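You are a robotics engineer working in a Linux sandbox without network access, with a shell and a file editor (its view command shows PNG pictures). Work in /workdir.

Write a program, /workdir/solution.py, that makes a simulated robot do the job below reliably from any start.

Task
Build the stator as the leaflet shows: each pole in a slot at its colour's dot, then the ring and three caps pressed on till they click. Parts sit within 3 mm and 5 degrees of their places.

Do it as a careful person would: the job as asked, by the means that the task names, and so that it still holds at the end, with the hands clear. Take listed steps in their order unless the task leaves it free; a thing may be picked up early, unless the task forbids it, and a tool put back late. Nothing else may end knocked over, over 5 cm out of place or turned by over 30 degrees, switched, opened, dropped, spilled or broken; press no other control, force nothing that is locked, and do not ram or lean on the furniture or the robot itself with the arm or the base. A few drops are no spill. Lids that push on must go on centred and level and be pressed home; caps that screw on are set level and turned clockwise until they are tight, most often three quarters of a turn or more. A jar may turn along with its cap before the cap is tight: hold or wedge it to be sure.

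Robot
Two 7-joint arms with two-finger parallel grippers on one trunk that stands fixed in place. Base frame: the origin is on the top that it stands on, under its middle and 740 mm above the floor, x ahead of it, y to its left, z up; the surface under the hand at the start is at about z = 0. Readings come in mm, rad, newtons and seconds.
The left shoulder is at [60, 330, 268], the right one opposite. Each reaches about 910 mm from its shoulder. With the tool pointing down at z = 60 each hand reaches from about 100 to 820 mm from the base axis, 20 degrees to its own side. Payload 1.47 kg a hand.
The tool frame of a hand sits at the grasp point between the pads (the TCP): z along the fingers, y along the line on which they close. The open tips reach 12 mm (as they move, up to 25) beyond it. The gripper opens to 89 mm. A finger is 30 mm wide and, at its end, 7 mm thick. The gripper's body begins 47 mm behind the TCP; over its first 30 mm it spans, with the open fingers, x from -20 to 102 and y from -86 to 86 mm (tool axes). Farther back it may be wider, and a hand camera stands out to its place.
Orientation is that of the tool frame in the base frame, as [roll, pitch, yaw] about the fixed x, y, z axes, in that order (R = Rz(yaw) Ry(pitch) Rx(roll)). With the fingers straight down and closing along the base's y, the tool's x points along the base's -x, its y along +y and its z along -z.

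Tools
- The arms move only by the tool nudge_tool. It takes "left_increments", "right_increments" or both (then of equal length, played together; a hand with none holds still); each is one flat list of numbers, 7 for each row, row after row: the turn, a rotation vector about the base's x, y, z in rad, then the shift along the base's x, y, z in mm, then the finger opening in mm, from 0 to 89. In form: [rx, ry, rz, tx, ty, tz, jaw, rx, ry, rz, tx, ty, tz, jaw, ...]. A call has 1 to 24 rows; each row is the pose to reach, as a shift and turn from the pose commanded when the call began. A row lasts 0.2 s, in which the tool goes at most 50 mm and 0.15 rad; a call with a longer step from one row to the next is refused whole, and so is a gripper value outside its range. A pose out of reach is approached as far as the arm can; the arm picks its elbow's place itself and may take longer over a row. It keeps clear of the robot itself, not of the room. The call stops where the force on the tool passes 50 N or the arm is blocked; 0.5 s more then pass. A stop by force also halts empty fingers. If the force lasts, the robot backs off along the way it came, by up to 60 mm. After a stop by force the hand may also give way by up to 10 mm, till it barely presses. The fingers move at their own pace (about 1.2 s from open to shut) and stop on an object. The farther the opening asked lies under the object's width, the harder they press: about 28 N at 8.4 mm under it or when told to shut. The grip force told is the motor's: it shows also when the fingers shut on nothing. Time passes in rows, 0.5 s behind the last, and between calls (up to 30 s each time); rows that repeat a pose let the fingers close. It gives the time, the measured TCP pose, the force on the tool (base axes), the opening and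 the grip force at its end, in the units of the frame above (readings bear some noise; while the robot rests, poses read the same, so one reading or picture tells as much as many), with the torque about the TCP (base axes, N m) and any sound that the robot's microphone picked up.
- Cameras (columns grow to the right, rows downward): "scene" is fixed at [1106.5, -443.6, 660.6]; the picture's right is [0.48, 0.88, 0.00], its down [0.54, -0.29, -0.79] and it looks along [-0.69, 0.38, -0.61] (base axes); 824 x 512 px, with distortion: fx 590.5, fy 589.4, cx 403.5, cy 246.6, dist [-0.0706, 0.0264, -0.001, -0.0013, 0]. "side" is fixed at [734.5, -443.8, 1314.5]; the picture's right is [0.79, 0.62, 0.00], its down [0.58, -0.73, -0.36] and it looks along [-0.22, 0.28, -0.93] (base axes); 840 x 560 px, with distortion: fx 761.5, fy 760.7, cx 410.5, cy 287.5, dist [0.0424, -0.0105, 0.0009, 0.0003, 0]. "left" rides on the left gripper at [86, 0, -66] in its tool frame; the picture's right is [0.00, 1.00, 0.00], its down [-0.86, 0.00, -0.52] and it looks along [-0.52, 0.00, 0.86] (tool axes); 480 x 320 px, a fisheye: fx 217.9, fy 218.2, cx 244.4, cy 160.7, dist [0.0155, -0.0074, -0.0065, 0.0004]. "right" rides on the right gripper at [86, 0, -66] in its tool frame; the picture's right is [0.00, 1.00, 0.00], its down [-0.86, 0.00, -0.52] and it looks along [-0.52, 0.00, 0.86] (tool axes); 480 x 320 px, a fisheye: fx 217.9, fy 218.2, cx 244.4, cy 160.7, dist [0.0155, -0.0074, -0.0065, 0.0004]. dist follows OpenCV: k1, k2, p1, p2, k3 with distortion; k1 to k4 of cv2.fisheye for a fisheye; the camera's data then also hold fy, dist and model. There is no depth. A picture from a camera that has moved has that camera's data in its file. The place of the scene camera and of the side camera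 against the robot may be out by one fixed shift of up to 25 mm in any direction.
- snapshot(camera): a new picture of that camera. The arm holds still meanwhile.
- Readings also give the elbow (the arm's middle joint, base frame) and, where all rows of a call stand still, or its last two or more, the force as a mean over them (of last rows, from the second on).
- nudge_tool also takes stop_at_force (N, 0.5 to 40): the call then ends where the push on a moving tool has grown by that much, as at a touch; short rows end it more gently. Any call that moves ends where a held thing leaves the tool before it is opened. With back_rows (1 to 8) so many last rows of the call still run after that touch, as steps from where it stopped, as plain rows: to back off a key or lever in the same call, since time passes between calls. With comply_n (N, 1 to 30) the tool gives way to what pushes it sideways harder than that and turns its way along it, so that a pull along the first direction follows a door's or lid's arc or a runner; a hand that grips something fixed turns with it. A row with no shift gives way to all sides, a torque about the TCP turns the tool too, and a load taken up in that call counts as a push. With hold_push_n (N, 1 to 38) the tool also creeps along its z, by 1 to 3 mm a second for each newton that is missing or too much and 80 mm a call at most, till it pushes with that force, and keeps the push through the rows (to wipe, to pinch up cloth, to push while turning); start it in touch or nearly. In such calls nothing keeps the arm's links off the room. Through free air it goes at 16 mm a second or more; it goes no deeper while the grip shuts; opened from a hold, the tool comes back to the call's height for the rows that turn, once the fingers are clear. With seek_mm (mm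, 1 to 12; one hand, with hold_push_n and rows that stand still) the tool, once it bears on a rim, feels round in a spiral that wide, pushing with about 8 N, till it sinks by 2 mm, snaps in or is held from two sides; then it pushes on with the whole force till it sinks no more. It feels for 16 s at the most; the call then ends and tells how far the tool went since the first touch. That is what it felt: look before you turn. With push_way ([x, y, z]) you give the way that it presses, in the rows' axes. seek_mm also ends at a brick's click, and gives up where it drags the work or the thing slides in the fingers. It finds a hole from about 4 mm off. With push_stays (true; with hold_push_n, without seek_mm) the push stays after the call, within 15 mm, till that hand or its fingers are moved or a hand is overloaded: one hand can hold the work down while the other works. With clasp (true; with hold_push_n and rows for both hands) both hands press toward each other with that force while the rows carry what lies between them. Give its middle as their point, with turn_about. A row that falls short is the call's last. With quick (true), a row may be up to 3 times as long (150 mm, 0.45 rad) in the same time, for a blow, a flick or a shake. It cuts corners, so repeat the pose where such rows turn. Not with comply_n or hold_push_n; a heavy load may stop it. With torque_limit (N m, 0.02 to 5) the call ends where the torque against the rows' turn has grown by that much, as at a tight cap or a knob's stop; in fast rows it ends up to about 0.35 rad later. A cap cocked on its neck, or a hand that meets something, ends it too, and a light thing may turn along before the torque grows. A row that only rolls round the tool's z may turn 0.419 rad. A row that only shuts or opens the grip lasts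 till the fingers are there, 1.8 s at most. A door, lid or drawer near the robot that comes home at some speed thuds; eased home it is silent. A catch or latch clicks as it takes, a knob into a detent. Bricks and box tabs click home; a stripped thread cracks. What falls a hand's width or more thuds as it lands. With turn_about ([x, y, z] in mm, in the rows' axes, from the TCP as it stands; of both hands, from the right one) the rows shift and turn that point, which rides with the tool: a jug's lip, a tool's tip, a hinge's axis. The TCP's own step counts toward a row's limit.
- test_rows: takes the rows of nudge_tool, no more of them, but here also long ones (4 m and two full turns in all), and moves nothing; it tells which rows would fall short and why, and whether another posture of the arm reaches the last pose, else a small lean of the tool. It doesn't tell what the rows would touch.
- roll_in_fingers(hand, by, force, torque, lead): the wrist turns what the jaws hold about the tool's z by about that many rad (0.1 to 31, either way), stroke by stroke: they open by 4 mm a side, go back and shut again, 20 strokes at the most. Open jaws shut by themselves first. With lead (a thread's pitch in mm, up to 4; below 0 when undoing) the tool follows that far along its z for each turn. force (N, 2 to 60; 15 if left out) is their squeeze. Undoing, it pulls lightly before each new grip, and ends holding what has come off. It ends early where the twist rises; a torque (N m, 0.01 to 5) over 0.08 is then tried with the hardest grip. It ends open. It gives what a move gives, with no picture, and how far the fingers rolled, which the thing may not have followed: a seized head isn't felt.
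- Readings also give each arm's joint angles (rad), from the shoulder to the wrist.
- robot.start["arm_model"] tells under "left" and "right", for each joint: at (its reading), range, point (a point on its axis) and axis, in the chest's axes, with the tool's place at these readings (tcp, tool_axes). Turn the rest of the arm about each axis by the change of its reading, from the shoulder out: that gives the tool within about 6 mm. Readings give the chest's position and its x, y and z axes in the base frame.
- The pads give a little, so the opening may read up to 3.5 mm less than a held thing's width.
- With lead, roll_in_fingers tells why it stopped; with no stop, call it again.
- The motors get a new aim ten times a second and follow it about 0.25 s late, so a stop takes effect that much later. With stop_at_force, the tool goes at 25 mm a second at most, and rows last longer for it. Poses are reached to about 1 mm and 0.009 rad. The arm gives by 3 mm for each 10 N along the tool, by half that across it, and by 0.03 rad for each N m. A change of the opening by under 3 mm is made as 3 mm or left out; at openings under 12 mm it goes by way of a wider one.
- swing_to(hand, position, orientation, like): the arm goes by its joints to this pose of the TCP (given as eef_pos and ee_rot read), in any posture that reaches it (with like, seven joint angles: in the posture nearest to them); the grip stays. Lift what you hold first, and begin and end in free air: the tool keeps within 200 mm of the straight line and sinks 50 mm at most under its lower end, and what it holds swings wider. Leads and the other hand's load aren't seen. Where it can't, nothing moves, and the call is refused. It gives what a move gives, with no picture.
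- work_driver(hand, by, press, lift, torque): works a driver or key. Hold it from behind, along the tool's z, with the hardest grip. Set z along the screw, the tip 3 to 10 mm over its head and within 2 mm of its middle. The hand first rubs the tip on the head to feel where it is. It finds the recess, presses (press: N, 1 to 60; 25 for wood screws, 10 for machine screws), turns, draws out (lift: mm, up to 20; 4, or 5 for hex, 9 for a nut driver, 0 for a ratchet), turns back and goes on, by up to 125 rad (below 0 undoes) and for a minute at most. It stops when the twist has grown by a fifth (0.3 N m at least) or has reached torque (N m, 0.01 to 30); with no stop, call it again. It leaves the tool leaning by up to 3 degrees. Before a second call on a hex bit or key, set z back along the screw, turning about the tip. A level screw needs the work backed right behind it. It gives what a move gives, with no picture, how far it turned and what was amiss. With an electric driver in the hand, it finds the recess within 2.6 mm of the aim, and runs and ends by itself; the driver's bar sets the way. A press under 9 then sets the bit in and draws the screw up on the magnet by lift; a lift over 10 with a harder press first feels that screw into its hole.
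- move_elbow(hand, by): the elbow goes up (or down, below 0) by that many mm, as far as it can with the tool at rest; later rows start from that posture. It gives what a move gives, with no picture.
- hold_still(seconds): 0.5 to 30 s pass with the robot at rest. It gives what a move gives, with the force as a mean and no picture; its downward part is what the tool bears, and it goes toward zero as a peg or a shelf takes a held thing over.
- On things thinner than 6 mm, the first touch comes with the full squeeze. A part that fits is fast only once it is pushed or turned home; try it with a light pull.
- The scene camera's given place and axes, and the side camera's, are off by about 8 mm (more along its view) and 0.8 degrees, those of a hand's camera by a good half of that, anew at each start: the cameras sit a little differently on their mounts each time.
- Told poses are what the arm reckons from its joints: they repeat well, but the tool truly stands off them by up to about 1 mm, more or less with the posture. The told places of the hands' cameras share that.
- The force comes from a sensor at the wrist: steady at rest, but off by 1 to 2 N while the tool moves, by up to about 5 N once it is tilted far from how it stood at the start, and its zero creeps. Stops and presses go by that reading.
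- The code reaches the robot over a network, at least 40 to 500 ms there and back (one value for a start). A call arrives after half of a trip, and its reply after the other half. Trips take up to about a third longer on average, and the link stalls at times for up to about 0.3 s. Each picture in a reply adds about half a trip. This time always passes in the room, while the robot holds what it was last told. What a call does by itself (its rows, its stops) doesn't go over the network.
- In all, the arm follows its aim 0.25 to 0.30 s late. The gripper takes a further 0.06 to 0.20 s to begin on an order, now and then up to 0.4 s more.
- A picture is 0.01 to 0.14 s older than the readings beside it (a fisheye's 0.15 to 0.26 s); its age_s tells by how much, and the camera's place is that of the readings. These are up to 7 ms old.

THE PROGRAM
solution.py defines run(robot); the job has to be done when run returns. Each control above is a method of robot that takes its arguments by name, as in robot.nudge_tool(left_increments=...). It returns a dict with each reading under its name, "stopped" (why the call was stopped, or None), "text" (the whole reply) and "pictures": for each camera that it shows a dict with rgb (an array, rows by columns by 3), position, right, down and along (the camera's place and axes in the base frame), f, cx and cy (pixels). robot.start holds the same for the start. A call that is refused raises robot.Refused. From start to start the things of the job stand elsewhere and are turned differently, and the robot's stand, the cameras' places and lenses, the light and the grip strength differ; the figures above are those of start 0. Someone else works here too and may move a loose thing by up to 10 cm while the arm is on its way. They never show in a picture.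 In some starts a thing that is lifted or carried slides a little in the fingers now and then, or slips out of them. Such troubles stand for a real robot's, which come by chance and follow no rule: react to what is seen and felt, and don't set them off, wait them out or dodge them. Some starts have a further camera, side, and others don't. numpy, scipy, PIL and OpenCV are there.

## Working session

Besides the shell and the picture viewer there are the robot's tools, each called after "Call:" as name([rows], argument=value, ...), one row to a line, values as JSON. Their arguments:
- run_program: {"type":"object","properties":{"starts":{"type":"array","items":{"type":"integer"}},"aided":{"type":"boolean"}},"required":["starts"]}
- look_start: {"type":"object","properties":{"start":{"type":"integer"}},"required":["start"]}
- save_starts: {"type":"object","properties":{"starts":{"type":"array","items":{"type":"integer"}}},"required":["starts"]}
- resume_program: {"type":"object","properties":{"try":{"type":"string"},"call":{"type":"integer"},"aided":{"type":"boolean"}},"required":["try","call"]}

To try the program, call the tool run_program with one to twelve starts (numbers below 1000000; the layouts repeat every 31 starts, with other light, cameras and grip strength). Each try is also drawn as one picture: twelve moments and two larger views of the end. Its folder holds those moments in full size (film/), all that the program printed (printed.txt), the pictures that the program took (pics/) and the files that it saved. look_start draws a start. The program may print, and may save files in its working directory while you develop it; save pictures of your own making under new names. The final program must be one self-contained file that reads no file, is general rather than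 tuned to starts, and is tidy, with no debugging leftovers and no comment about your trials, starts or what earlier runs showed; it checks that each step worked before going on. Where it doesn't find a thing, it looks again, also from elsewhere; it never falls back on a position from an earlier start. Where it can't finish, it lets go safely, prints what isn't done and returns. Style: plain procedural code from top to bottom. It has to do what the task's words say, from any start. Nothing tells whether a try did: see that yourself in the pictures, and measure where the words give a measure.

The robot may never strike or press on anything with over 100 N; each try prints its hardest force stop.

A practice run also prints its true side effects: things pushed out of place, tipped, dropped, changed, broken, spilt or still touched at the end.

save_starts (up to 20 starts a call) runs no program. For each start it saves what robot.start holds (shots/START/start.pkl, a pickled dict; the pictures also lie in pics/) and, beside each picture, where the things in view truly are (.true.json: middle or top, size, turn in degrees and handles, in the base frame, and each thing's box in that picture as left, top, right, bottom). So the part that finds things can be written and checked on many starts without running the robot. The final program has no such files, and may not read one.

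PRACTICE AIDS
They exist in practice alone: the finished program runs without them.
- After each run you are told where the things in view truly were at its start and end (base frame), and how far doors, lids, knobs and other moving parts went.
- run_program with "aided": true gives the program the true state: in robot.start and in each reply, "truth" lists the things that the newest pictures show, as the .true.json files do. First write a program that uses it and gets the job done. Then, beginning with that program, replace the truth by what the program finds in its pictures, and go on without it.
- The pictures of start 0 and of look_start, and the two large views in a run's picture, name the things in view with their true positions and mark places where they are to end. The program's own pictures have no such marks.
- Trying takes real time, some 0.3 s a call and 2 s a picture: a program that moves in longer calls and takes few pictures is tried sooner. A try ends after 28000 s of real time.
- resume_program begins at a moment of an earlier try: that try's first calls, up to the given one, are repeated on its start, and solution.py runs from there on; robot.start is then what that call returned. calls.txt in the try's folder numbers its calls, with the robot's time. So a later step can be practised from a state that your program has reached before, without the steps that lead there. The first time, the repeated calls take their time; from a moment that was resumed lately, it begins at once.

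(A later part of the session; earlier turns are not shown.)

```bash
cd /workdir; cat src/10_head.py src/20_camera.py src/25_parts.py src/30_arm.py
```

```text
"""Builds the stator: nine poles into their slots, then the ring, then three caps.

Lengths are in mm, angles in rad, forces in N; poses are given in the base frame.
"""
from types import SimpleNamespace

import cv2
import numpy as np
from scipy.optimize import least_squares
from scipy.spatial.transform import Rotation

HANDS = ("left", "right")
UP = np.array([0.0, 0.0, 1.0])

S = SimpleNamespace()  # what is known of the robot and the table; filled by run()


class Setback(Exception):
    """A step did not work out; the caller looks again and tries anew."""


# ---------------------------------------------------------------- geometry

def rot_z(a):
    c, s = np.cos(a), np.sin(a)
    o = np.zeros_like(c)
    return np.stack([c, -s, o, s, c, o, o, o, o + 1], -1).reshape(np.shape(a) + (3, 3))


def rot_y(a):
    c, s = np.cos(a), np.sin(a)
    o = np.zeros_like(c)
    return np.stack([c, o, s, o, o + 1, o, -s, o, c], -1).reshape(np.shape(a) + (3, 3))


def rot(vector):
    return Rotation.from_rotvec(vector).as_matrix()


def rotvec(matrix):
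    return Rotation.from_matrix(matrix).as_rotvec()


def wrap(a):
    return (a + np.pi) % (2 * np.pi) - np.pi


def norm(v):
    return np.linalg.norm(v, axis=-1)


def heading(a):
    return np.stack([np.cos(a), np.sin(a), np.zeros_like(a, float)], -1)


def azimuth(v):
    return np.arctan2(v[..., 1], v[..., 0])


def at_height(p, z):
    return np.array([p[0], p[1], z], float)


def pointing_down(yaw, tilt=0.0):
    """Tool axes with the camera's side towards `yaw`; a tilt above 0 raises that side."""
    return rot_z(yaw) @ np.diag([1.0, -1.0, -1.0]) @ rot_y(tilt)


# ---------------------------------------------------------------- cameras

def camera_of(picture):
    u, _, vt = np.linalg.svd(np.array([picture["right"], picture["down"], picture["along"]], float))
    return SimpleNamespace(origin=np.array(picture["position"], float), axes=u @ vt, rgb=picture["rgb"],
                           focal=np.array([picture["f"], picture.get("fy", picture["f"])]),
                           centre=np.array([picture["cx"], picture["cy"]]),
                           k=np.array(picture.get("dist", np.zeros(5)), float),
                           fisheye=picture.get("model") == "fisheye")


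def remounted(cam, error):
    """The camera shifted by error[:3] along its own axes and turned by error[3:]."""
    return SimpleNamespace(**{**vars(cam), "origin": cam.origin + error[:3] @ cam.axes,
                              "axes": rot(error[3:]) @ cam.axes})


def distort(cam, x, y):
    k, r2 = cam.k, x * x + y * y
    if cam.fisheye:
        s = 1 + r2 * (k[0] + r2 * (k[1] + r2 * (k[2] + r2 * k[3])))
        return np.stack([x * s, y * s], -1)
    s = 1 + r2 * (k[0] + r2 * (k[1] + r2 * k[4]))
    return np.stack([x * s + 2 * k[2] * x * y + k[3] * (r2 + 2 * x * x),
                     y * s + 2 * k[3] * x * y + k[2] * (r2 + 2 * y * y)], -1)


def project(cam, points):
    """Pixels of the points; far outside the picture for those out of the lens's field."""
    x, y, z = np.moveaxis((points - cam.origin) @ cam.axes.T, -1, 0)
    side = np.maximum(np.hypot(x, y), 1e-9)
    angle = np.arctan2(side, z)
    scale = (angle if cam.fisheye else np.tan(angle)) / side
    pixels = distort(cam, x * scale, y * scale) * cam.focal + cam.centre
    return np.where((angle < (1.4 if cam.fisheye else 0.9))[..., None], pixels, -1000.0)


def rays(cam, pixels):
    seen = (pixels - cam.centre) / cam.focal
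    xy = seen
    for _ in range(6):
        xy = xy + seen - distort(cam, xy[..., 0], xy[..., 1])
    side = np.maximum(norm(xy), 1e-9)[..., None]
    angle = side if cam.fisheye else np.arctan(side)
    return np.concatenate([xy / side * np.sin(angle), np.cos(angle)], -1) @ cam.axes


def on_level(cam, pixels, z):
    """Where the pixels' rays meet the level plane at height z."""
    v = rays(cam, pixels)
    return cam.origin + v * (z - cam.origin[2]) / np.minimum(v[..., 2:], -1e-3)


def look_up(cam, image, points):
    """Values of an image of this camera at the points (rows by columns by 3); 0 outside it."""
    return cv2.remap(image, project(cam, points).astype(np.float32), None, cv2.INTER_LINEAR)


# ---------------------------------------------------------------- the parts

COLOURS = ("red", "yellow", "blue")
MATERIALS = ("plastic", "steel", "coil", "black", "brass", "white", "hole")
PLATE_TOP, DOT_CIRCLE, DOT_RADIUS = 12.0, 67.0, 4.75
PLATE, HUB, SHAFT = (74.0, PLATE_TOP), (29.0, 42.0), (12.0, 64.0)  # radius and height
POLE_CIRCLE, POLE_SEAT, RING_SEAT, CAP_SEAT = 41.9, 31.0, 56.5, 69.5
STUD_CIRCLE, STUD_ANGLES = 19.1, np.radians([60, 180, 300])


def circle(radius, corners, x=0.0, y=0.0):
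    return radius * heading(np.arange(corners) * 2 * np.pi / corners)[:, :2] + (x, y)


def wedge(x0, half0, x1, half1):
    return np.array([(x0, -half0), (x1, -half1), (x1, half1), (x0, half0)], float)


def face(outline, z, material, facing=1):
    return [(np.c_[outline, np.full(len(outline), z)][::facing], material)]


def prism(outline, bottom, top, material, sides=None):
    walls = [(np.array([(*a, bottom), (*b, bottom), (*b, top), (*a, top)]), sides or material)
             for a, b in zip(outline, np.roll(outline, -1, 0))]
    return walls + face(outline, top, material) + face(outline, bottom, material, -1)


def make_shape(pieces, stack_axis, rests, mark):
    """A part of convex pieces that lie in a row along one axis. It can rest with any of `rests` pointing down."""
    faces = [item for piece in pieces for item in piece]
    corners = np.vstack([outline for outline, _ in faces])
    spans = [(min(o[:, stack_axis].min() for o, _ in piece), max(o[:, stack_axis].max() for o, _ in piece))
             for piece in pieces for _ in piece]
    # A mark is a face of the material `mark` that lies on an end face of its piece.
    marks, first = [], 1
    for piece in pieces:
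        top = next(k for k, (outline, _) in enumerate(piece) if np.ptp(outline[:, 2]) == 0)
        marks += [(first + k, first + top + int(outline[0, 2] < 0)) for k, (outline, material) in enumerate(piece)
                  if k > top + 1 and material == mark]
        first += len(piece)
    return SimpleNamespace(marks=marks, corners=corners, cuts=np.cumsum([0] + [len(outline) for outline, _ in faces]),
                           normals=np.array([np.cross(o[1] - o[0], o[2] - o[1]) for o, _ in faces]),
                           materials=np.array([-1] + [MATERIALS.index(material) for _, material in faces]),
                           stack_axis=stack_axis, spans=np.array(spans), radius=norm(corners).max(),
                           rests=np.array(rests, float) / norm(np.array(rests, float))[:, None])


# Each part's frame lies in its middle, z up as fitted. A pole's x points outwards, the ring's at its keyway.
BOBBIN = [prism(wedge(-10.85, 9.8, -8.7, 9.8), -19, 17.1, "plastic"),
          prism(wedge(-8.7, 8.8, 10.8, 12.8), -18.6, 17.1, "plastic", "coil")
          + face(circle(1.6, 6, 7.2, 6.1), 18, "steel") + face(circle(1.6, 6, 7.2, -6.1), 18, "steel"),
          prism(wedge(10.8, 14.7, 13.3, 14.7), -19, 17.1, "plastic")]
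SHOE = np.array([(13.3, -17.5), (16, -18.5), (17.8, -9), (18.4, 0), (17.8, 9), (16, 18.5), (13.3, 17.5)])
POLE = make_shape(BOBBIN + [prism(wedge(-18.5, 5, -10.85, 2.5), -13, 11, "steel"), prism(SHOE, -13, 11, "steel")], 0,
                  [(0, 0, -1), (0, 0, 1), (-0.29, 1, 0), (-0.29, -1, 0), (-1, 0, 0), (1, 0, 0)], "steel")
RING = make_shape([prism(circle(29.8, 24), -14, -12.5, "black") + face(circle(9.1, 16), -14, "hole", -1),
                   prism(circle(25.9, 24), -12.5, 3, "black") + face(circle(9.1, 16), 3, "hole")
                   + face(wedge(8, 3.4, 13, 3.4), 3, "hole") + face(wedge(15, 0.1, 24.1, 4.1), 3, "white")]
                  + [prism(circle(2.8, 8, *STUD_CIRCLE * heading(a)[:2]), 3, 12.5, "brass") for a in STUD_ANGLES], 2,
                  [(0, 0, -1), (0, 0, 1), (1, 0, 0.2)], "white")
CAP = make_shape([prism(circle(6.5, 16), -9, 9, "white") + face(circle(3.2, 10), -9, "hole", -1)], 2,
                 [(0, 0, -1), (0, 0, 1), (1, 0, 0)], "hole")
GIRTH, HALF_HEIGHT = {"cap": 7, "ring": 30}, {"cap": 9, "ring": 13}
NAMES = {"red": "red pole", "yellow": "yellow pole", "blue": "blue pole", "ring": "ring", "cap": "cap"}
SHAPES = {"red": POLE, "yellow": POLE, "blue": POLE, "ring": RING, "cap": CAP}


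def resting(shape, down, xy, yaw, level=0.0):
    """Place and axes of a part that rests on a level surface with its direction `down` pointing down."""
    axis = np.cross(down, -UP) + (1e-9, 0, 0)
    R = rot_z(yaw) @ rot(axis / norm(axis) * np.arccos(-down[2]))
    return at_height(xy, level + (shape.corners @ down).max()), R


# ---------------------------------------------------------------- the arms

SHOULDER = {"left": np.array([60.0, 330.0, 268.0]), "right": np.array([60.0, -330.0, 268.0])}
JOINT_SIGN = {"left": np.array([-1, 1, -1, 1, -1, 1, -1]), "right": np.ones(7)}
JOINT_LOW = np.array([-3.054, -2.024, -3.054, -0.052, -3.054, -1.658, -3.054])
JOINT_HIGH = np.array([3.054, 2.059, 3.054, 3.159, 3.054, 3.106, 3.054])
UPPER_ARM = np.array([52.5, 0.0, 293.0])
FOREARM = np.array([-77.5, 0.0, 342.5])
WRIST_TO_TCP = np.array([-76.0, 0.0, 246.8])
HALF_TURN = np.diag([-1.0, -1.0, 1.0])


def link_frames(hand, q):
    """Origin and axes of each link from the upper arm out; the last are the tool's."""
    q = np.moveaxis(q * JOINT_SIGN[hand], -1, 0)
    r2 = rot_z(q[0]) @ rot_y(q[1])
    r3 = r2 @ rot_z(q[2])
    r4 = r3 @ rot_y(q[3])
    r5 = r4 @ rot_z(q[4])
    r6 = r5 @ rot_y(q[5])
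    elbow = SHOULDER[hand] + r3 @ UPPER_ARM
    wrist = elbow + r4 @ FOREARM
    return [(SHOULDER[hand] + 0 * elbow, r2), (elbow, r3), (elbow, r4), (wrist, r5), (wrist, r6),
            (wrist + r6 @ WRIST_TO_TCP, r6 @ rot_z(q[6]) @ HALF_TURN)]


def postures(hand, p, R):
    """Joint angles that put the tool at p with axes R, for a fine row of angles of the last joint."""
    q7 = np.linspace(-3, 3, 241)
    r6 = R @ HALF_TURN @ rot_z(-q7)
    span = p - r6 @ WRIST_TO_TCP - SHOULDER[hand]
    bend = (norm(span) ** 2 - UPPER_ARM @ UPPER_ARM - FOREARM @ FOREARM) / (2 * norm(UPPER_ARM) * norm(FOREARM))
    q4 = np.arctan2(*UPPER_ARM[::2]) - np.arctan2(*FOREARM[::2]) + np.arccos(np.clip(bend, -1, 1))
    span4, span6 = rot_y(-q4) @ UPPER_ARM + FOREARM, np.einsum("nij,ni->nj", r6, span)
    sine = -span6[:, 1] / span4[:, 0]
    real = (abs(bend) < 1) & (abs(sine) < 1)
    found = []
    for q5 in (np.arcsin(np.clip(sine, -1, 1)), np.pi - np.arcsin(np.clip(sine, -1, 1))):
        q6 = np.arctan2(span4[:, 0] * np.cos(q5), span4[:, 2]) - np.arctan2(span6[:, 0], span6[:, 2])
        r3 = r6 @ rot_y(-q6) @ rot_z(-q5) @ rot_y(-q4)
        for s in (1, -1):
            q = np.stack([np.arctan2(s * r3[:, 1, 2], s * r3[:, 0, 2]), s * np.arccos(np.clip(r3[:, 2, 2], -1, 1)),
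                          np.arctan2(s * r3[:, 2, 1], -s * r3[:, 2, 0]), q4, wrap(q5), wrap(q6), q7], 1)
            q = q * JOINT_SIGN[hand]
            found.append(q[real & (q > JOINT_LOW).all(1) & (q < JOINT_HIGH).all(1)])
    return np.vstack(found)
```

```bash
cd /workdir; cat src/40_room.py src/50_motion.py
```

```text
# ---------------------------------------------------------------- the room

CELL = 5.0
GRID = np.stack(np.meshgrid(np.arange(-300, 1200, CELL), np.arange(-900, 1000, CELL), [0.0], indexing="ij"), -1)[:, :, 0]
LEAFLET_HALF_WIDTH, LEAFLET_HEIGHT, LEAFLET_DEPTH, LEAFLET_LEAN = 212.0, 268.0, 195.0, 0.56
BIN_HEIGHT = 110.0


def on_grid(values, points):
    index = np.round((points[..., :2] - GRID[0, 0, :2]) / CELL).astype(int)
    return values[np.clip(index[..., 0], 0, len(GRID) - 1), np.clip(index[..., 1], 0, GRID.shape[1] - 1)]


def disc(radius):
    return cv2.getStructuringElement(cv2.MORPH_ELLIPSE, (2 * int(radius) + 1,) * 2)


def near_robot(points, reach=70):
    """Whether the points lie close to the foot of an arm or of the mast."""
    return np.min([norm((points - foot)[..., :2]) for foot in (np.zeros(3), *SHOULDER.values())], 0) < reach


def mat_mask(rgb):
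    """Pixels that show the green mat, lit or in shadow."""
    r, g, b = np.moveaxis(np.log(cv2.GaussianBlur(np.float32(rgb), (0, 0), 0.7) + 6), -1, 0)
    greenish = (g - r > 0.13) & (g - b > 0.06)
    if greenish.sum() < 100:
        return greenish
    return (g - r > 0.55 * np.median((g - r)[greenish])) & (g - b > 0.4 * np.median((g - b)[greenish]))


def map_room(cams, workplace):
    """Finds the mat, the leaflet, the partition and the bins. A point seen against the mat is free."""
    levels = (0, 50, 100, 150)
    free, paper, bright, seen = np.zeros((4, len(levels)) + GRID.shape[:2])
    for cam in cams:
        mat, high, low = mat_mask(cam.rgb), cam.rgb.max(2), cam.rgb.min(2)
        layers = np.float32(np.dstack([mat, low > np.median(cam.rgb[..., 1]) * 0.9,
                                       (high > 50) & (low < 0.35 * high) & ~mat, high > 50]))
        for i, z in enumerate(levels):
            found = look_up(cam, layers, GRID + z * UP)
            free[i] = np.maximum(free[i], found[..., 0])
            paper[i] += found[..., 1]
            bright[i] += found[..., 2]
            seen[i] += found[..., 3]
    paper, bright = paper / np.maximum(seen, 1), bright / np.maximum(seen, 1)
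    pieces = cv2.connectedComponents(cv2.morphologyEx(np.uint8(free[0] > 0.5), cv2.MORPH_CLOSE, disc(2)))[1]
    mat = pieces == np.argmax(np.bincount(pieces[pieces > 0]))
    S.to_mat = cv2.distanceTransform(np.uint8(~mat), cv2.DIST_L2, 5) * CELL
    S.mat_depth = cv2.distanceTransform(np.uint8(mat), cv2.DIST_L2, 5) * CELL
    bins = cv2.morphologyEx(np.uint8((bright[0] > 0.5) & ~mat), cv2.MORPH_OPEN, disc(8))
    S.to_bins = np.minimum(cv2.distanceTransform(1 - bins, cv2.DIST_L2, 5), 1000) * CELL

    # The leaflet: a leaning board of paper that faces the workplace, with free room before its foot and beside it.
    rim = GRID[(S.to_mat > 0) & (S.to_mat < 2 * CELL) & (norm(GRID - workplace) < 700)]
    best = -np.inf
    for yaw in np.radians(np.arange(0, 360, 3)):
        back, along = heading(yaw), heading(yaw + np.pi / 2)
        foot = rim[(rim - workplace) @ back > 0.5 * norm(rim - workplace)]
        across = np.linspace(-1, 1, 9)[:, None] * (LEAFLET_HALF_WIDTH - 12) * along
        beside = np.array([[-1], [1]]) * (LEAFLET_HALF_WIDTH + 10) * along
        score = on_grid(free[0], foot[:, None] + across - 10 * back).sum(1)
        for z, is_free, is_board in zip(levels, free, paper - free):
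            board = foot[:, None] + (z * LEAFLET_LEAN + 10) * back
            score += (3 if z else 6) * on_grid(is_free, board + beside).sum(1) + on_grid(is_board, board + across).sum(1)
        if len(foot) and score.max() > best:
            best, S.leaflet = score.max(), (foot[np.argmax(score)], rot_z(yaw))

    # The partition: the longest straight edge of the mat behind the leaflet.
    normals = heading(azimuth(S.leaflet[1][:, 0]) + np.radians(np.arange(-35, 35.1, 0.5)))
    reach = GRID[mat] @ normals.T
    edge = np.percentile(reach, 99.8, axis=0)
    k = np.argmax((reach > edge - 15).sum(0))
    S.wall = (normals[k], edge[k])


# ---------------------------------------------------------------- keeping clear

# Balls (x, y, z, radius) that wrap each link in its own frame.
LINK_BALLS = [
    [(0, 65, 0, 52), (0, -65, 0, 52), (0, 50, 90, 48), (0, -50, 90, 48), (0, 0, 170, 52)],
    [(-35, 25, -65, 48), (-35, -25, -65, 48), (0, 45, 0, 50), (0, -45, 0, 50)],
    [(-65, 25, 65, 46), (-65, -25, 65, 46), (-77, 0, 135, 46), (-77, 0, 190, 46)],
    [(0, 45, -90, 42), (0, -45, -90, 42), (0, 60, 0, 44), (0, -60, 0, 44)],
    [(-20, 0, 10, 50), (-76, 0, 5, 48), (-76, 0, 55, 45)],
    [(0, 0, -145, 46), (0, 24, -88, 40), (0, -24, -88, 40), (-40, 0, -102, 32), (55, 0, -100, 22), (86, 0, -74, 25)],
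]
SHOULDER_BALLS, UPPER_BALLS, WRIST_BALLS, BODY_BALLS = slice(0, 2), slice(0, 5), slice(13, None), slice(2, 26)
MAST_BALLS = np.array([(-10, 0, 30, 50), (50, 0, 105, 27), (10, 0, 105, 34), (-40, 0, 105, 34), (-90, 0, 105, 34)]
                      + [(-0.25 * (z - 100), 0, z, 28) for z in range(150, 1000, 35)], float)
COLUMN_BALLS = {hand: np.array([(*SHOULDER[hand][:2], z, 66 if z < 20 else 53) for z in range(-15, 290, 42)])
                for hand in HANDS}
# The room that an arm needs wherever it rests.
RESTING_BALLS = {hand: np.vstack([COLUMN_BALLS[hand], (*SHOULDER[hand], 88), (*SHOULDER[hand] + 90 * UP, 75)])
                 for hand in HANDS}
TRANSIT_FLOOR, HOVER = 86.0, 160.0
TOUCH_REACH = 26.2  # the TCP's height over what the shut fingers have just touched
EASY = 12.0  # a posture that costs more than this is avoided


def other_hand(hand):
    return HANDS[1 - HANDS.index(hand)]


def tip_reach(opening):
    """How far the finger tips reach beyond the TCP at this opening."""
    return np.interp(opening, [0, 13, 25, 40, 50, 60, 89], [24.2, 24.9, 24.9, 23.9, 22.6, 20.8, 12.0])


def finger_balls(opening):
    half, tip = opening / 2, tip_reach(opening)
    return [(x, side * (half + y), tip - z, r) for side in (-1, 1)
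            for x, y, z, r in ((-9, 4, 8, 7), (9, 4, 8, 7), (0, 10, 32, 17), (0, 18, 68, 24))]


def arm_balls(hand, q, opening):
    """Balls round the arm, its fingers and what they hold, for postures q."""
    held = S.held[hand]
    tool = LINK_BALLS[-1] + finger_balls(opening) + ([(*held.p, SHAPES[held.kind].radius)] if held else [])
    balls = []
    for (origin, axes), local in zip(link_frames(hand, q), LINK_BALLS[:-1] + [tool]):
        local = np.array(local, float)
        centres = origin[..., None, :] + local[:, :3] @ np.swapaxes(axes, -1, -2)
        balls.append(np.concatenate([centres, np.broadcast_to(local[:, 3:], centres.shape[:-1] + (1,))], -1))
    return np.concatenate(balls, -2)


def balls_now(hand):
    return arm_balls(hand, joints(hand), S.jaw[hand])


def distance_to(things, points):
    """Distance of the points from the nearest of the things, which are upright cylinders (x, y, radius, height)."""
    things = np.reshape(things, (-1, 4))
    beside = norm(points[..., None, :2] - things[:, :2]) - things[:, 2]
    return np.hypot(np.maximum(beside, 0), np.maximum(points[..., 2:] - things[:, 3], 0)).min(-1, initial=np.inf)


def gap_between(a, b):
    gaps = norm(a[..., :, None, :3] - b[..., None, :, :3]) - a[..., :, None, 3] - b[..., None, :, 3]
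    return gaps.min((-2, -1))


def clearance(hand, q, opening, floor=-np.inf, things=()):
    """Spare room round the arm in postures q."""
    balls = arm_balls(hand, q, opening)
    centres, radii = balls[..., SHOULDER_BALLS.stop:, :3], balls[..., SHOULDER_BALLS.stop:, 3]
    z = centres[..., 2]
    back, along, _ = np.moveaxis((centres - S.leaflet[0]) @ S.leaflet[1], -1, 0)
    before = (z * LEAFLET_LEAN - back) / np.hypot(1, LEAFLET_LEAN)
    outside = [np.maximum(before, back - LEAFLET_DEPTH), abs(along) - LEAFLET_HALF_WIDTH - 5]
    gaps = [np.maximum(norm(np.maximum(np.stack(outside, -1), 0)), z - LEAFLET_HEIGHT) - 12,
            S.wall[1] - centres @ S.wall[0] - 10, z - floor,
            np.maximum(on_grid(S.to_bins, centres) - 20, z - BIN_HEIGHT), distance_to(things, centres)]
    wrist = balls[..., WRIST_BALLS, :]
    return np.min([(np.min(gaps, 0) - radii).min(-1), gap_between(wrist, balls[..., UPPER_BALLS, :]),
                   gap_between(balls, np.vstack([MAST_BALLS, RESTING_BALLS[other_hand(hand)]])),
                   gap_between(wrist, COLUMN_BALLS[hand]),
                   (balls[..., BODY_BALLS, 2] - balls[..., BODY_BALLS, 3]).min(-1)], 0)


def strain(q):
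    """Grows as a posture nears a joint's limit, a straight elbow or a straight wrist."""
    spare = np.minimum(q - JOINT_LOW, JOINT_HIGH - q)
    return (30 * np.maximum(0, np.array([0.3, 0.3, 0.3, 0.15, 0.3, 0.2, 0.65]) - spare).sum(-1)
            + 6 * np.maximum(0, 1.1 - q[..., 3]) + 20 * np.maximum(0, 0.4 - abs(q[..., 5])))


def effort(hand, q, start):
    """Cost of going from `start` to postures q; a high elbow is liked, postures near those that failed are not."""
    cost = strain(q) + 0.4 * norm(q - start) + 10 - link_frames(hand, q)[1][0][:, 2] / 60 + 4 * (q[:, 5] < 0)
    return cost + sum(4 * np.exp(-norm((q - failed)[:, :6]) ** 2 / 0.5) for failed in S.failed[hand])


def station(hand, p, R, opening, things=(), start=None):
    """The best posture over the pose p, R from which the tool can go straight down to it, and its cost."""
    rise = max(HOVER - p[2], 0)
    low, high = postures(hand, p, R), postures(hand, p + rise * UP, R)
    if not len(low) or not len(high):
        return None, np.inf
    elbows = [link_frames(hand, q)[1][0] for q in (low, high)]
    apart = norm(high[:, None] - low) + norm(elbows[1][:, None] - elbows[0]) / 100
    low = low[np.argmin(apart, 1)]
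    cost = (effort(hand, high, joints(hand) if start is None else start) + strain(low)
            + np.where(apart.min(1) < 0.5 + rise / 60, 0, np.inf))
    best = np.argsort(cost)[:120:2]
    room = np.min([clearance(hand, q[best], opening, things=things) for q in (low, (low + high) / 2, high)], 0)
    cost = cost[best] + np.where(room > 0, 0.1 * np.maximum(0, 35 - room), np.inf)
    return high[best[np.argmin(cost)]], cost.min()


def steps_between(a, b):
    return np.linspace(a, b, int(norm(b - a) / 0.05) + 2)


def find_way(hand, start, goal):
    """Postures that lead from start to goal with straight joint moves between them, or None."""
    other_balls = balls_now(other_hand(hand))

    def room(q):
        p, R = link_frames(hand, q)[-1]
        limits = [clearance(hand, q, S.jaw[hand], TRANSIT_FLOOR), 520 - p[..., 2], -100 * R[..., 2, 2] - 50,
                  gap_between(arm_balls(hand, q, S.jaw[hand]), other_balls) - 10]
        return np.stack(limits + [150 - on_grid(S.to_mat, p)], -1)

    if room(goal)[3] < 0:
        return None
    needed = np.minimum(room(np.array([start, goal])).min(0) - 3, 4)

    def is_free(a, b):
        return (room(steps_between(a, b)) > needed).all()

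    if is_free(start, goal):
        return [goal]
    # Grow a tree of free moves from each end until they meet.
    trees = [[[start]], [[goal]]]
    for turn in range(600):
        grown, waiting = trees[turn % 2], trees[1 - turn % 2]
        tries = start + (goal - start) * S.random.random((40, 1)) + S.random.normal(0, min(0.3 + turn / 150, 1.2), (40, 7))
        tries = np.clip(tries, JOINT_LOW + 0.15, JOINT_HIGH - 0.15)
        tries = tries[(room(tries) > needed).all(1) & (tries[:, 3] > 0.6)]
        if not len(tries):
            continue
        branch = min(grown, key=lambda way: norm(way[-1] - tries[0]))
        via = branch[-1] + (tries[0] - branch[-1]) * min(1, 1.2 / norm(tries[0] - branch[-1]))
        if not is_free(branch[-1], via):
            continue
        grown.append(branch + [via])
        facing = min(waiting, key=lambda way: norm(way[-1] - via))
        if is_free(via, facing[-1]):
            way = (grown[-1] + facing[::-1])[::-1 if turn % 2 else 1]
            short = [0]
            while short[-1] < len(way) - 1:
                short.append(next(k for k in range(len(way) - 1, 0, -1)
                                  if k == short[-1] + 1 or is_free(way[short[-1]], way[k])))
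            return [way[k] for k in short[1:]]
    return None


# ---------------------------------------------------------------- moving

def joints(hand):
    return np.array(S.reply[hand + "_joint angles"])


def tool_pose(hand):
    return np.array(S.reply[hand + "_eef_pos"], float), Rotation.from_euler("xyz", S.reply[hand + "_ee_rot"]).as_matrix()


def width(hand):
    return S.reply[hand + "_width"]


def take_reply(hand, reply, p, R, settled, expected="as much as was asked"):
    """Notes a move's readings, the clicks heard and the pose commanded after it; tells whether it ended as `expected`."""
    stop, heard = reply["stopped"] or "", reply.get("heard") or ""
    S.reply, S.settled = reply, settled and not stop
    S.clicks += heard.count("snap") + heard.count("click") - heard.count("pop")
    S.aim[hand] = tool_pose(hand) if stop else (p, R)
    if stop and (expected not in stop or "left the tool" in stop):
        raise Setback(stop)
    return bool(stop)


def swing(hand, q, halvings=3):
    """Goes to the posture by the joints; a step that the robot refuses is made in two halves."""
    p, R = link_frames(hand, q)[-1]
    try:
        reply = S.robot.swing_to(hand=hand, position=p.tolist(), like=q.tolist(),
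                                 orientation=Rotation.from_matrix(R).as_euler("xyz").tolist())
    except S.robot.Refused as refusal:
        if not halvings:
            raise Setback(f"the {hand} arm cannot swing there ({refusal})")
        swing(hand, (joints(hand) + q) / 2, halvings - 1)
        return swing(hand, q, halvings - 1)
    take_reply(hand, reply, p, R, False)


def follow_way(hand, goal):
    """Goes to the posture on a free way, in swings short enough to keep to it; tells whether there was one."""
    way = find_way(hand, joints(hand), goal)
    S.failed[hand].append(goal)
    for a, b in zip([joints(hand)] + way, way) if way else []:
        through_straight_wrist = 4 * (min(a[5], b[5]) < 0.3 and max(a[5], b[5]) > -0.3)
        count = int(max(norm((b - a)[:6]), through_straight_wrist * abs(b[5] - a[5]))) + 1
        for q in np.linspace(a, b, count + 1)[1:]:
            swing(hand, q)
    if way:
        S.failed[hand].pop()
    return bool(way)


def resting_postures(hand):
    """Easy postures with the hand high over the mat."""
    spots = [(at_height(SHOULDER[hand] + reach * heading(yaw), 340), yaw)
             for yaw in np.radians(np.arange(-120, 121, 15)) for reach in (290, 380)]
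    q = np.vstack([postures(hand, p, pointing_down(yaw))[::4] for p, yaw in spots if on_grid(S.to_mat, p) < 140])
    q = q[effort(hand, q, q) < 0.6 * EASY]
    return q[clearance(hand, q, 89) > 20]


def step_aside(hand, busy):
    """Takes the arm to a resting posture well away from the balls `busy`."""
    q = S.resting[hand]
    gaps = np.array([gap_between(balls, busy) for balls in arm_balls(hand, q, S.jaw[hand])])
    for _ in range(3):
        if not len(q) or follow_way(hand, q[np.argmin(effort(hand, q, joints(hand)) - 2 * np.sqrt(gaps.clip(0, 150)))]):
            return


def travel(hand, goal):
    """Goes to the posture. The other arm makes room; if that is not enough, this one first draws back."""
    other = other_hand(hand)
    for draw_back in (False, True):
        if draw_back:
            step_aside(hand, balls_now(other))
        busy = arm_balls(hand, np.linspace(joints(hand), goal, 6), S.jaw[hand]).reshape(-1, 4)
        if gap_between(balls_now(other), busy) < 70:
            step_aside(other, busy)
        if follow_way(hand, goal):
            return
    raise Setback(f"there is no free way for the {hand} arm")


def move(hand, p, R=None, step=25.0, settle=2, **options):
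    """Takes the tool straight to the pose; tells whether the touch asked for in the options ended the move."""
    p0, R0 = S.aim[hand]
    R = R0 if R is None else R
    turn = rotvec(R @ R0.T)
    count = int(np.clip(np.ceil(max(norm(p - p0) / step, norm(turn) / 0.1)), 1, 24 - settle))
    rows = [[*(turn * k / count), *((p - p0) * k / count), S.jaw[hand]] for k in [*range(1, count + 1)] + [count] * settle]
    reply = S.robot.nudge_tool(**{hand + "_increments": np.ravel(rows).tolist()}, **options)
    return take_reply(hand, reply, p, R, True)


def move_exactly(hand, p, R, **options):
    """Moves to the pose and takes out what the arm falls short by."""
    touched = move(hand, p, R, **options)
    at, axes = tool_pose(hand)
    if norm(at - p) > 8 and not touched:
        raise Setback(f"the {hand} arm falls short of the pose")
    if not touched and (norm(at - p) > 0.6 or norm(rotvec(R @ axes.T)) > 0.008):
        move(hand, 2 * p - at, R @ axes.T @ R)


def push_down(hand, force, **options):
    reply = S.robot.nudge_tool(**{hand + "_increments": [0, 0, 0, 0, 0, 0, S.jaw[hand]] * 12}, hold_push_n=force, **options)
    stopped = take_reply(hand, reply, *S.aim[hand], False, expected="")
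    S.aim[hand] = tool_pose(hand)
    return stopped


def press(hand, force, **seeking):
    """Pushes straight down, giving way to the sides or feeling round as asked, then eases off."""
    if not push_down(hand, force, **(seeking or {"comply_n": 2})):
        push_down(hand, 2, comply_n=2)


def rise_to(hand, z, step=25.0):
    p = S.aim[hand][0]
    if p[2] < z - 1:
        move(hand, at_height(p, z), step=step)
        if norm(tool_pose(hand)[0] - S.aim[hand][0]) > 1.5:  # a push has left its mark on the commanded pose
            S.aim[hand] = tool_pose(hand)


def set_jaw(hand, opening):
    if S.jaw[hand] != min(opening, 89):
        S.jaw[hand] = float(min(opening, 89))
        move(hand, S.aim[hand][0], settle=1)


def rest():
    S.reply, S.settled = S.robot.hold_still(seconds=0.5), True
```

```bash
cd /workdir; cat src/60_vision.py src/70_carrier.py
```

```text
# ---------------------------------------------------------------- seeing

def lens_mask(cam):
    """Pixels inside the lens's picture circle."""
    lit = cv2.findNonZero(cv2.morphologyEx(np.uint8(cam.rgb.max(2) > 12), cv2.MORPH_OPEN, disc(1)))
    return cv2.erode(cv2.fillConvexPoly(np.zeros(cam.rgb.shape[:2], np.uint8), cv2.convexHull(lit), 1), disc(2)) > 0


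def finger_mask(cam, p, R, opening):
    """Pixels that the fingers of a tool at p, R cover."""
    mask, half, tip = np.zeros(cam.rgb.shape[:2], np.uint8), opening / 2, tip_reach(opening)
    for x, inner, outer, back, front in ((16, 0, 9, 42, -1), (16, 2, 15, 50, 10), (13, 3, 26, 75, 36), (13, 10, 60, 95, 60)):
        for side in (-1, 1):
            block = np.array([(a, side * (half + b), tip - c) for a in (-x, x) for b in (inner, outer) for c in (back, front)])
            pixels = project(cam, p + block @ R.T)
            cv2.fillConvexPoly(mask, cv2.convexHull(np.int32(np.round(pixels[pixels[:, 0] > -1000]))), 1)
    return mask > 0


def take_picture(name):
    """A new picture; `valid` marks the pixels that show the room."""
    if not S.settled:
        rest()
    cam = camera_of(S.robot.snapshot(camera=name)["pictures"][name])
    cam.valid = lens_mask(cam)
    if name in HANDS:
        cam = remounted(cam, S.mount[name])
        cam.valid &= ~finger_mask(cam, *tool_pose(name), width(name))
    return cam


def colour_masks(rgb):
    """Pixels that look like each of the three colours of the poles and dots."""
    r, g, b = np.moveaxis(np.log(np.maximum(rgb, 0) + np.float32(8)), -1, 0)
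    return {"red": (r - g > 0.38) & (r - b > 0.3) & (g - b < 0.5 * (r - g)),
            "yellow": (g - b > 0.42) & (r - g > -0.1) & (r - g < 0.2 + 0.3 * (g - b)),
            "blue": (b - r > 0.33) & (b - g > 0.15)}


def axes_towards(cam, point):
    along = (point - cam.origin) / norm(point - cam.origin)
    right = np.cross(cam.axes[1], along)
    return np.array([right / norm(right), np.cross(along, right / norm(right)), along])


def close_up(cam, point, radius):
    """An undistorted cut-out of the picture round the point, as a camera of its own."""
    distance, axes = norm(point - cam.origin), axes_towards(cam, point)
    focal = max(cam.focal[0], 24 * distance / radius)
    half = int(focal * radius / distance) + 2
    u, v = np.meshgrid(*[np.arange(-half, half + 1) / focal] * 2)
    points = cam.origin + np.stack([u, v, np.ones_like(u)], -1) @ axes
    layers = look_up(cam, np.float32(np.dstack([cam.rgb, cam.valid])), points)
    return SimpleNamespace(origin=cam.origin, axes=axes, focal=focal, half=half, pixel=distance / focal,
                           rgb=cv2.GaussianBlur(layers[..., :3], (0, 0), 0.5), valid=layers[..., 3] > 0.99)


def draw(view, shape, p, R, zoom=1):
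    """An image of face numbers, 0 where the part is not, enlarged by `zoom`."""
    eye = (view.origin - p) @ R
    seen = (shape.corners - eye) @ R.T @ view.axes.T
    pixels = np.int32(16 * ((seen[:, :2] / seen[:, 2:] * view.focal + view.half + 0.5) * zoom - 0.5))
    facing = ((eye - shape.corners[shape.cuts[:-1]]) * shape.normals).sum(1) > 0
    nearness = -abs(np.clip(eye[shape.stack_axis], *shape.spans.T) - eye[shape.stack_axis])
    image = np.zeros(((2 * view.half + 1) * zoom,) * 2, np.uint8)
    for k in np.argsort(nearness, kind="stable"):
        if facing[k]:
            cv2.fillConvexPoly(image, pixels[shape.cuts[k]:shape.cuts[k + 1]], int(k) + 1, shift=4)
    return image


def fill_in(image, known):
    """The image where it is known, smoothly carried on over the rest."""
    weight = np.float32(known)[..., None]
    total = sum(share * cv2.GaussianBlur(np.dstack([image * weight, weight]), (0, 0), sigma)
                for sigma, share in ((1.5, 1), (4, 1e-2), (15, 1e-4)))
    return total[..., :3] / (total[..., 3:] + 1e-12)


def refine_pose(view, kind, shape, p, R, freedom, unknown=None, rounds=6):
    """Moves the part till its drawing, each face in a colour of its own, fits the picture.

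    The rows of `freedom` are the shifts and turns (six numbers) by which the pose may be off.
    `unknown` marks the pixels that need not be background; without it, these are the part's own.
    """
    zoom, size = 3, view.rgb.shape[1::-1]
    x, count = np.zeros(len(freedom)), len(shape.materials)
    steps = 0.5 * view.pixel / (norm(freedom[:, :3]) + 0.7 * shape.radius * norm(freedom[:, 3:]))
    colours = np.zeros((count, 3), np.float32)

    def pose(x):
        return p + x @ freedom[:, :3], rot(x @ freedom[:, 3:]) @ R

    def paint(faces):
        fine = np.take(np.c_[colours, np.float32(np.arange(count) > 0)], faces, 0)
        coarse = cv2.resize(fine, size, interpolation=cv2.INTER_AREA)
        return cv2.GaussianBlur(coarse[..., :3] + (1 - coarse[..., 3:]) * behind, (0, 0), 0.85)

    for turn in range(rounds + 1):
        faces = draw(view, shape, *pose(x), zoom)
        part = faces[1::zoom, 1::zoom] > 0
        if turn == 0 or unknown is None:
            behind = fill_in(view.rgb, view.valid & ~(cv2.dilate(np.uint8(part), disc(2)) > 0 if unknown is None else unknown))
        areas = np.bincount(faces.ravel(), minlength=count)
        for again in range(2):
            left = view.rgb - paint(faces) if turn or again else view.rgb
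            left = cv2.resize(left, faces.shape[::-1], interpolation=cv2.INTER_NEAREST).reshape(-1, 3)
            colours[1:] += (np.array([np.bincount(faces.ravel(), c, count) for c in left.T]) / np.maximum(areas, 1)).T[1:]
        miss = (view.rgb - paint(faces)) * view.valid[..., None]
        scale = 10 + 0.2 * view.rgb.mean()
        weight = 1 / (1 + (norm(miss) / scale) ** 2)
        if turn < rounds:
            slopes = np.array([paint(draw(view, shape, *pose(x + d), zoom)) - paint(draw(view, shape, *pose(x - d), zoom))
                               for d in np.diag(steps)]) * view.valid[..., None] / (2 * steps[:, None, None, None])
            weighted = (slopes * weight[..., None]).reshape(len(x), -1) / (2 * scale) ** 2
            change = np.linalg.solve(weighted @ slopes.reshape(len(x), -1).T + np.eye(len(x)), weighted @ miss.ravel() - x)
            x += np.clip(1.5 * change, -3 * steps, 3 * steps)

    # Small marks tell apart the poses that look alike: a pole's pins, the ring's arrow, a cap's bore.
    marks = [np.clip(norm(np.log((abs(colours[k]) + 10) / (abs(colours[ground]) + 10))) / 0.25 - 1, -1, 1)
             for k, ground in shape.marks if areas[k] > 2 * zoom ** 2]
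    counted = (part if unknown is None else part | unknown) & view.valid
    scores = np.take_along_axis(material_scores(view, kind), shape.materials[faces[1::zoom, 1::zoom]][..., None], 2)
    p, R = pose(x)
    return SimpleNamespace(kind=kind, p=p, R=R, marked=np.mean(marks) if marks else 0.0,
                           misfit=(1 - weight)[counted].sum() * (view.pixel / shape.radius) ** 2 / 2,
                           likeness=scores[part].mean() if part.any() else -1.0)


def material_scores(view, kind):
    """For each material, how strongly each pixel speaks for it against the mat."""
    mat, masks = mat_mask(view.rgb), colour_masks(view.rgb)
    light = view.rgb.mean(2) / (np.median(view.rgb[mat].mean(1)) if mat.any() else 70)
    own = masks.get(kind, np.zeros_like(mat))
    pale = (light > 1.0) & ~(masks["red"] | masks["yellow"] | masks["blue"])
    scores = {"plastic": np.select([own, mat], [1.5, -1.5], 0.0), "steel": np.select([own, mat], [-0.7, -0.3], 1.0),
              "coil": np.select([own, mat], [-0.3, -0.7], 1.0), "black": np.select([mat, light < 1], [-1.0, 1.0], 0.2),
              "brass": np.select([masks["yellow"], mat], [3.0, -1.0], 0.5),
              "white": np.select([mat, pale], [-0.7, 3.0 if kind == "ring" else 1.5], 0.3),
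              "hole": np.select([mat, pale], [0.0, 0.0], 1.0)}
    return np.float32(np.dstack([scores[name] for name in MATERIALS]) * view.valid[..., None])


def turn_between(kind, a, b):
    """The angle between two sets of axes of a part; a cap's turn about its own axis does not count."""
    return np.arccos(np.clip(a[:, 2] @ b[:, 2], -1, 1)) if kind == "cap" else norm(rotvec(a @ b.T))


def doubt(fit):
    return fit.misfit - 0.1 * fit.marked - 0.2 * fit.likeness - 0.02 * fit.R[2, 2]


ON_THE_LEVEL = np.array([(8, 0, 0, 0, 0, 0), (0, 8, 0, 0, 0, 0), (0, 0, 0, 0, 0, 0.3)])


def match_part(cam, kind, spot, like=None, level=0.0, slack=18.0):
    """Tries the part near the spot in all the ways it can rest, or in those close to the axes `like`; gives the best fit."""
    shape = SHAPES[kind]
    view = close_up(cam, at_height(spot, level + 0.6 * shape.radius), shape.radius + slack)
    scores, margin = material_scores(view, kind), int(slack / view.pixel)
    guesses = []
    for rest, down in enumerate(shape.rests):
        for yaw in np.radians(np.arange(0, 1 if shape is CAP and down[2] else 360, 10)):
            p, R = resting(shape, down, spot, yaw, level)
            if like is not None and turn_between(kind, R, like) > 0.3:
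                continue
            materials = shape.materials[draw(view, shape, p, R, 3)[1::3, 1::3]][margin:-margin, margin:-margin]
            fit = sum(cv2.matchTemplate(scores[..., m], np.float32(materials == m), cv2.TM_CCORR)
                      for m in set(shape.materials[1:]))
            _, best, _, (u, v) = cv2.minMaxLoc(fit)
            ray = p - view.origin + view.pixel * ((u - margin) * view.axes[0] + (v - margin) * view.axes[1])
            guesses.append((best, rest, yaw, view.origin + ray * (p[2] - view.origin[2]) / ray[2], R))
    guesses.sort(key=lambda guess: -guess[0])
    chosen = []
    for guess in guesses:
        if guess[0] > 0.8 * guesses[0][0] and all(guess[1] != c[1] or abs(wrap(guess[2] - c[2])) > 0.45 for c in chosen):
            chosen.append(guess)
    if not chosen:
        return None
    view = close_up(cam, chosen[0][3], shape.radius + 5)
    covered = np.any([draw(view, shape, p, R) for *_, p, R in chosen[:7]], 0)
    unknown = cv2.dilate(np.uint8((cv2.dilate(np.uint8(covered), disc(2)) > 0) & ~mat_mask(view.rgb)), disc(1)) > 0
    fits = [refine_pose(view, kind, shape, p, R, ON_THE_LEVEL, unknown) for *_, p, R in chosen[:7]]
    best = min(fits, key=doubt)
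    if like is None and shape is POLE:  # end for end, a pole looks much the same
        best = min(best, refine_pose(view, kind, shape, best.p, best.R * (1, -1, -1), ON_THE_LEVEL, unknown), key=doubt)
    return best if best.likeness > 0.5 and best.misfit < 0.75 else None


def off_carrier(p):
    return norm((p - S.centre)[:2]) > PLATE[0] + 6


def spot_parts(cam):
    """Kinds and rough places of the patches on the mat that have the colour and the size of a part."""
    rgb = cv2.GaussianBlur(np.float32(cam.rgb), (0, 0), 0.6)
    mat, masks = mat_mask(cam.rgb), colour_masks(rgb)
    light = rgb.mean(2) / fill_in(rgb, mat).mean(2).clip(10)
    tinted = masks["red"] | masks["yellow"] | masks["blue"]
    masks.update(yellow=masks["yellow"] & (light > 0.85), ring=~mat & (light < 0.9), cap=~mat & ~tinted & (light > 1.15))
    ground = np.float32(np.dstack([mat & cam.valid, cam.valid]))
    spots = []
    for kind, mask in masks.items():
        height, smallest, largest = {"cap": (11, 7, 23), "ring": (12, 36, 72)}.get(kind, (24, 11, 52))
        mask = cv2.morphologyEx(np.uint8(mask & cam.valid), cv2.MORPH_CLOSE, disc(1 if kind == "cap" else 2))
        _, labels, stats, middles = cv2.connectedComponentsWithStats(mask)
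        for label in 1 + np.flatnonzero(stats[1:, 4] > 6):
            p = on_level(cam, middles[label], height)
            distance = norm(p - cam.origin)
            size, length = np.array([np.sqrt(stats[label, 4]), stats[label, 2:4].max()]) * distance / cam.focal[0]
            if not smallest < size < largest or length > 1.7 * largest or cam.origin[2] < 0.25 * distance:
                continue
            if on_grid(S.to_mat, p) > 40 or on_grid(S.to_bins, p) < 20 or not off_carrier(p) or near_robot(p):
                continue
            axes = axes_towards(cam, p)
            on_mat, seen = look_up(cam, ground, p + circle(SHAPES[kind].radius + 10, 24)[None] @ axes[:2]).sum((0, 1))
            crowded = any(norm(np.cross(spot.p - p, axes[2])) < 30 for spot in spots)
            if on_mat > (0.75 if kind == "cap" else 0.45) * seen and (kind in COLOURS or not crowded):
                spots.append(SimpleNamespace(kind=kind, p=p, distance=distance))
    return spots
# ---------------------------------------------------------------- the carrier

def carrier_candidates(cams):
    """Places that look like the carrier's round plate on the mat, the likeliest first."""
    radius = np.hypot(*np.mgrid[-20:21, -20:21]) * CELL
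    total = np.zeros(GRID.shape[:2])
    for cam in cams:
        mat = mat_mask(cam.rgb)
        mat, other = np.moveaxis(look_up(cam, np.float32(np.dstack([mat, cam.valid & ~mat])), GRID + PLATE_TOP * UP), -1, 0)
        score = sum(cv2.filter2D(layer, -1, np.float32(area / area.sum()))
                    for layer, area in ((other, radius < 68), (mat, abs(radius - 90) < 9)))
        total += np.maximum(score - 1.5, 0)
    total[near_robot(GRID, 130)] = 0
    places = []
    while total.max() > 0 and len(places) < 4:
        places.append(GRID.reshape(-1, 3)[np.argmax(total)])
        total[norm(GRID - places[-1]) < 100] = 0
    return places


def find_dots(cam, near, reach=190.0):
    """Middles and colours of the whole dots that show on the level of the carrier's plate."""
    step = 0.5 if reach < 150 else 0.8
    offsets = np.arange(-reach, reach, step)
    level = np.stack(np.meshgrid(near[0] + offsets, near[1] + offsets, [PLATE_TOP], indexing="ij"), -1)[:, :, 0]
    image = look_up(cam, cv2.GaussianBlur(np.float32(cam.rgb), (0, 0), 0.6), level)
    dots, half = [], int(7.5 / step)
    for colour, mask in colour_masks(image).items():
        _, _, stats, middles = cv2.connectedComponentsWithStats(cv2.morphologyEx(np.uint8(mask), cv2.MORPH_OPEN, disc(2)))
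        for (column, row), size in zip(np.int32(np.round(middles[1:])), stats[1:, 4] * step ** 2):
            window = np.s_[max(row - half, 0):row + half + 1, max(column - half, 0):column + half + 1]
            if not 30 < size < 110 or image[window].shape[:2] != (2 * half + 1,) * 2:
                continue
            patch, points = image[window], level[window]
            off = norm(points - level[row, column])
            # How much of each pixel is dot: its tint, measured against the grey round the dot.
            grey, inner = np.median(patch[abs(off - 6.2) < 0.5], 0), np.median(patch[off < 2.5], 0)
            tint = inner - grey * (inner @ grey) / (grey @ grey + 1e-6)
            share = np.clip(patch @ tint / (tint @ tint + 1e-6) * 2 - 0.5, 0, 1) * (off < 7)
            middle = np.tensordot(share, points, 2) / (share.sum() + 1e-6)
            spread = np.linalg.eigvalsh(np.cov(points[..., :2].reshape(-1, 2).T, aweights=share.ravel() + 1e-9))
            pixel = norm(middle - cam.origin) ** 2 / (cam.origin[2] - PLATE_TOP) / cam.focal[0]
            if abs(2 * np.sqrt(spread) - DOT_RADIUS).max() < 0.3 + 0.25 * pixel and np.ptp(2 * np.sqrt(spread)) < 0.15 + 0.25 * pixel:
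                dots.append((middle, colour))
    return dots


def slot_angles(yaw):
    return yaw + np.arange(9) * 2 * np.pi / 9


def dots_on_circle(dots):
    """The carrier's middle and a turn that explain the most dots, with the (slot, dot) pairs explained."""
    middles = np.array([middle for middle, _ in dots])
    best = (None, None, [])
    for a in middles:
        for b in middles:
            chord = norm(b - a)
            if 30 < chord < 125:
                centre = (a + b) / 2 + np.cross(UP, b - a) / chord * np.sqrt(DOT_CIRCLE ** 2 - chord ** 2 / 4)
                misses = norm(middles[:, None] - centre - DOT_CIRCLE * heading(slot_angles(azimuth(a - centre))))
                pairs = [(np.argmin(miss), dot) for miss, dot in zip(misses, dots) if miss.min() < 5]
                if len(pairs) > len(best[2]):
                    best = (centre, azimuth(a - centre), pairs)
    return best


def sight_carrier(cam, reach):
    """The slots whose dots show in the picture and the dots' pixels; notes the carrier's rough pose."""
    dots = find_dots(cam, S.centre, reach)
    centre, yaw, pairs = dots_on_circle(dots) if len(dots) > 1 else (None, None, [])
    if len(pairs) < 3:
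        # Two dots will do where they lie as expected.
        centre, yaw = at_height(S.centre, PLATE_TOP), S.yaw
        pairs = [(slot, dot) for slot, angle in enumerate(slot_angles(yaw)) for dot in dots
                 if norm(centre + DOT_CIRCLE * heading(angle) - dot[0]) < 4]
        if len(pairs) < 2 or not S.calibrated:
            return None
    slots = np.array([slot for slot, _ in pairs])
    colours = np.array([COLOURS.index(colour) for _, (_, colour) in pairs])
    # The numbering that goes with the colours seen so far and turns the carrier least.
    unlike = S.dot_colours < S.dot_colours.max(1, keepdims=True)
    first = np.argmin([unlike[(slots - k) % 9, colours].sum() + abs(wrap(angle - S.yaw)) / 10
                       for k, angle in enumerate(slot_angles(yaw))])
    S.centre, S.yaw, slots = at_height(centre, 0), wrap(slot_angles(yaw)[first]), (slots - first) % 9
    S.dot_colours[slots, colours] += 1
    return slots, project(cam, np.array([middle for _, (middle, _) in pairs]))


def dot_misses(cam, sighting, pose):
    slots, pixels = sighting
    return (project(cam, at_height(pose, PLATE_TOP) + DOT_CIRCLE * heading(slot_angles(pose[2])[slots])) - pixels).ravel() / 0.3


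def locate_carrier(cam):
    """Measures the carrier's place and turn from its dots; tells whether they showed."""
    sighting = sight_carrier(cam, 100) or sight_carrier(cam, 220)
    if sighting:
        pose = least_squares(lambda x: dot_misses(cam, sighting, x), [*S.centre[:2], S.yaw], loss="soft_l1").x
        S.centre, S.yaw = at_height(pose, 0), pose[2]
    return bool(sighting)


def viewpoint(hands, spot, height, sides):
    """A hand and a posture for looking down at the spot, from one of the sides if any are given."""
    options = []
    for hand in hands:
        for yaw in sides or np.radians(np.arange(0, 360, 40)) + S.random.random():
            for offset in (50, 20, 100) if sides else (0, 60, 130, 220):
                q, cost = station(hand, at_height(spot + offset * heading(yaw), height), pointing_down(yaw), 89)
                options.append((cost + offset / 12 + 2 * S.random.random() + 5 * (hand not in S.calibrated), hand, q))
                if np.isfinite(cost):
                    break
    cost, hand, q = min(options, key=lambda option: option[0])
    if not np.isfinite(cost):
        raise Setback("no hand gets a view of the place")
    return hand, q


def look_at(spot, hands=HANDS, height=HOVER, sides=()):
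    hand, q = viewpoint(hands, spot, height, sides)
    if S.jaw[hand] < 60:
        set_jaw(hand, 70)
    travel(hand, q)
    return take_picture(hand)


def calibrate(hand):
    """Finds how the hand's camera sits on its mount, from the dots as seen while the hand rolls and shifts."""
    cams = [look_at(S.centre, [hand], 190)]
    home, (p, R) = joints(hand), S.aim[hand]
    for shift in ((45, 0, 0), (-25, 40, -45), (-25, -40, 0)):
        q = postures(hand, p + shift, R)
        if len(q) and norm(q - home).min() < 0.6 and clearance(hand, q[np.argmin(norm(q - home))], 89) > 0:
            move(hand, p + shift)
            cams.append(take_picture(hand))
    move(hand, p)
    for q7 in np.sign(home[6]) * np.array([2.4, 0.8, -0.8, -2.4]):
        q = np.r_[joints(hand)[:6], q7]
        if clearance(hand, steps_between(joints(hand), q), 89).min() > 0:
            swing(hand, q)
            cams.append(take_picture(hand))
    views = [(cam, sighting) for cam in cams for sighting in [sight_carrier(cam, 140)] if sighting]
    if len(views) < 4:
        raise Setback("the carrier's dots do not show")

    def misses(x):
        return np.concatenate([dot_misses(remounted(cam, x[:6]), sighting, x[6:]) for cam, sighting in views]
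                              + [x[:6] / (5, 5, 5, 0.01, 0.01, 0.01)])

    result = least_squares(misses, np.r_[np.zeros(6), S.centre[:2], S.yaw], loss="soft_l1")
    if np.percentile(abs(result.fun), 80) > 2:
        raise Setback("the views of the carrier do not agree")
    S.mount[hand], S.centre, S.yaw = result.x[:6], at_height(result.x[6:], 0), result.x[8]
    return [remounted(cam, result.x[:6]) for cam, _ in views]


def key_scores(cam):
    """For each slot, how much the side of the shaft that faces it looks like the brass key."""
    brass = np.float32(colour_masks(cv2.GaussianBlur(np.float32(cam.rgb), (0, 0), 0.6))["yellow"])
    points = np.array([(r, side, z) for r in (9.5, 11) for side in (-1.5, 0, 1.5) for z in (52, 57, 62)])
    return look_up(cam, brass, S.centre + points @ np.swapaxes(rot_z(slot_angles(S.yaw)), 1, 2)).mean(1)
```

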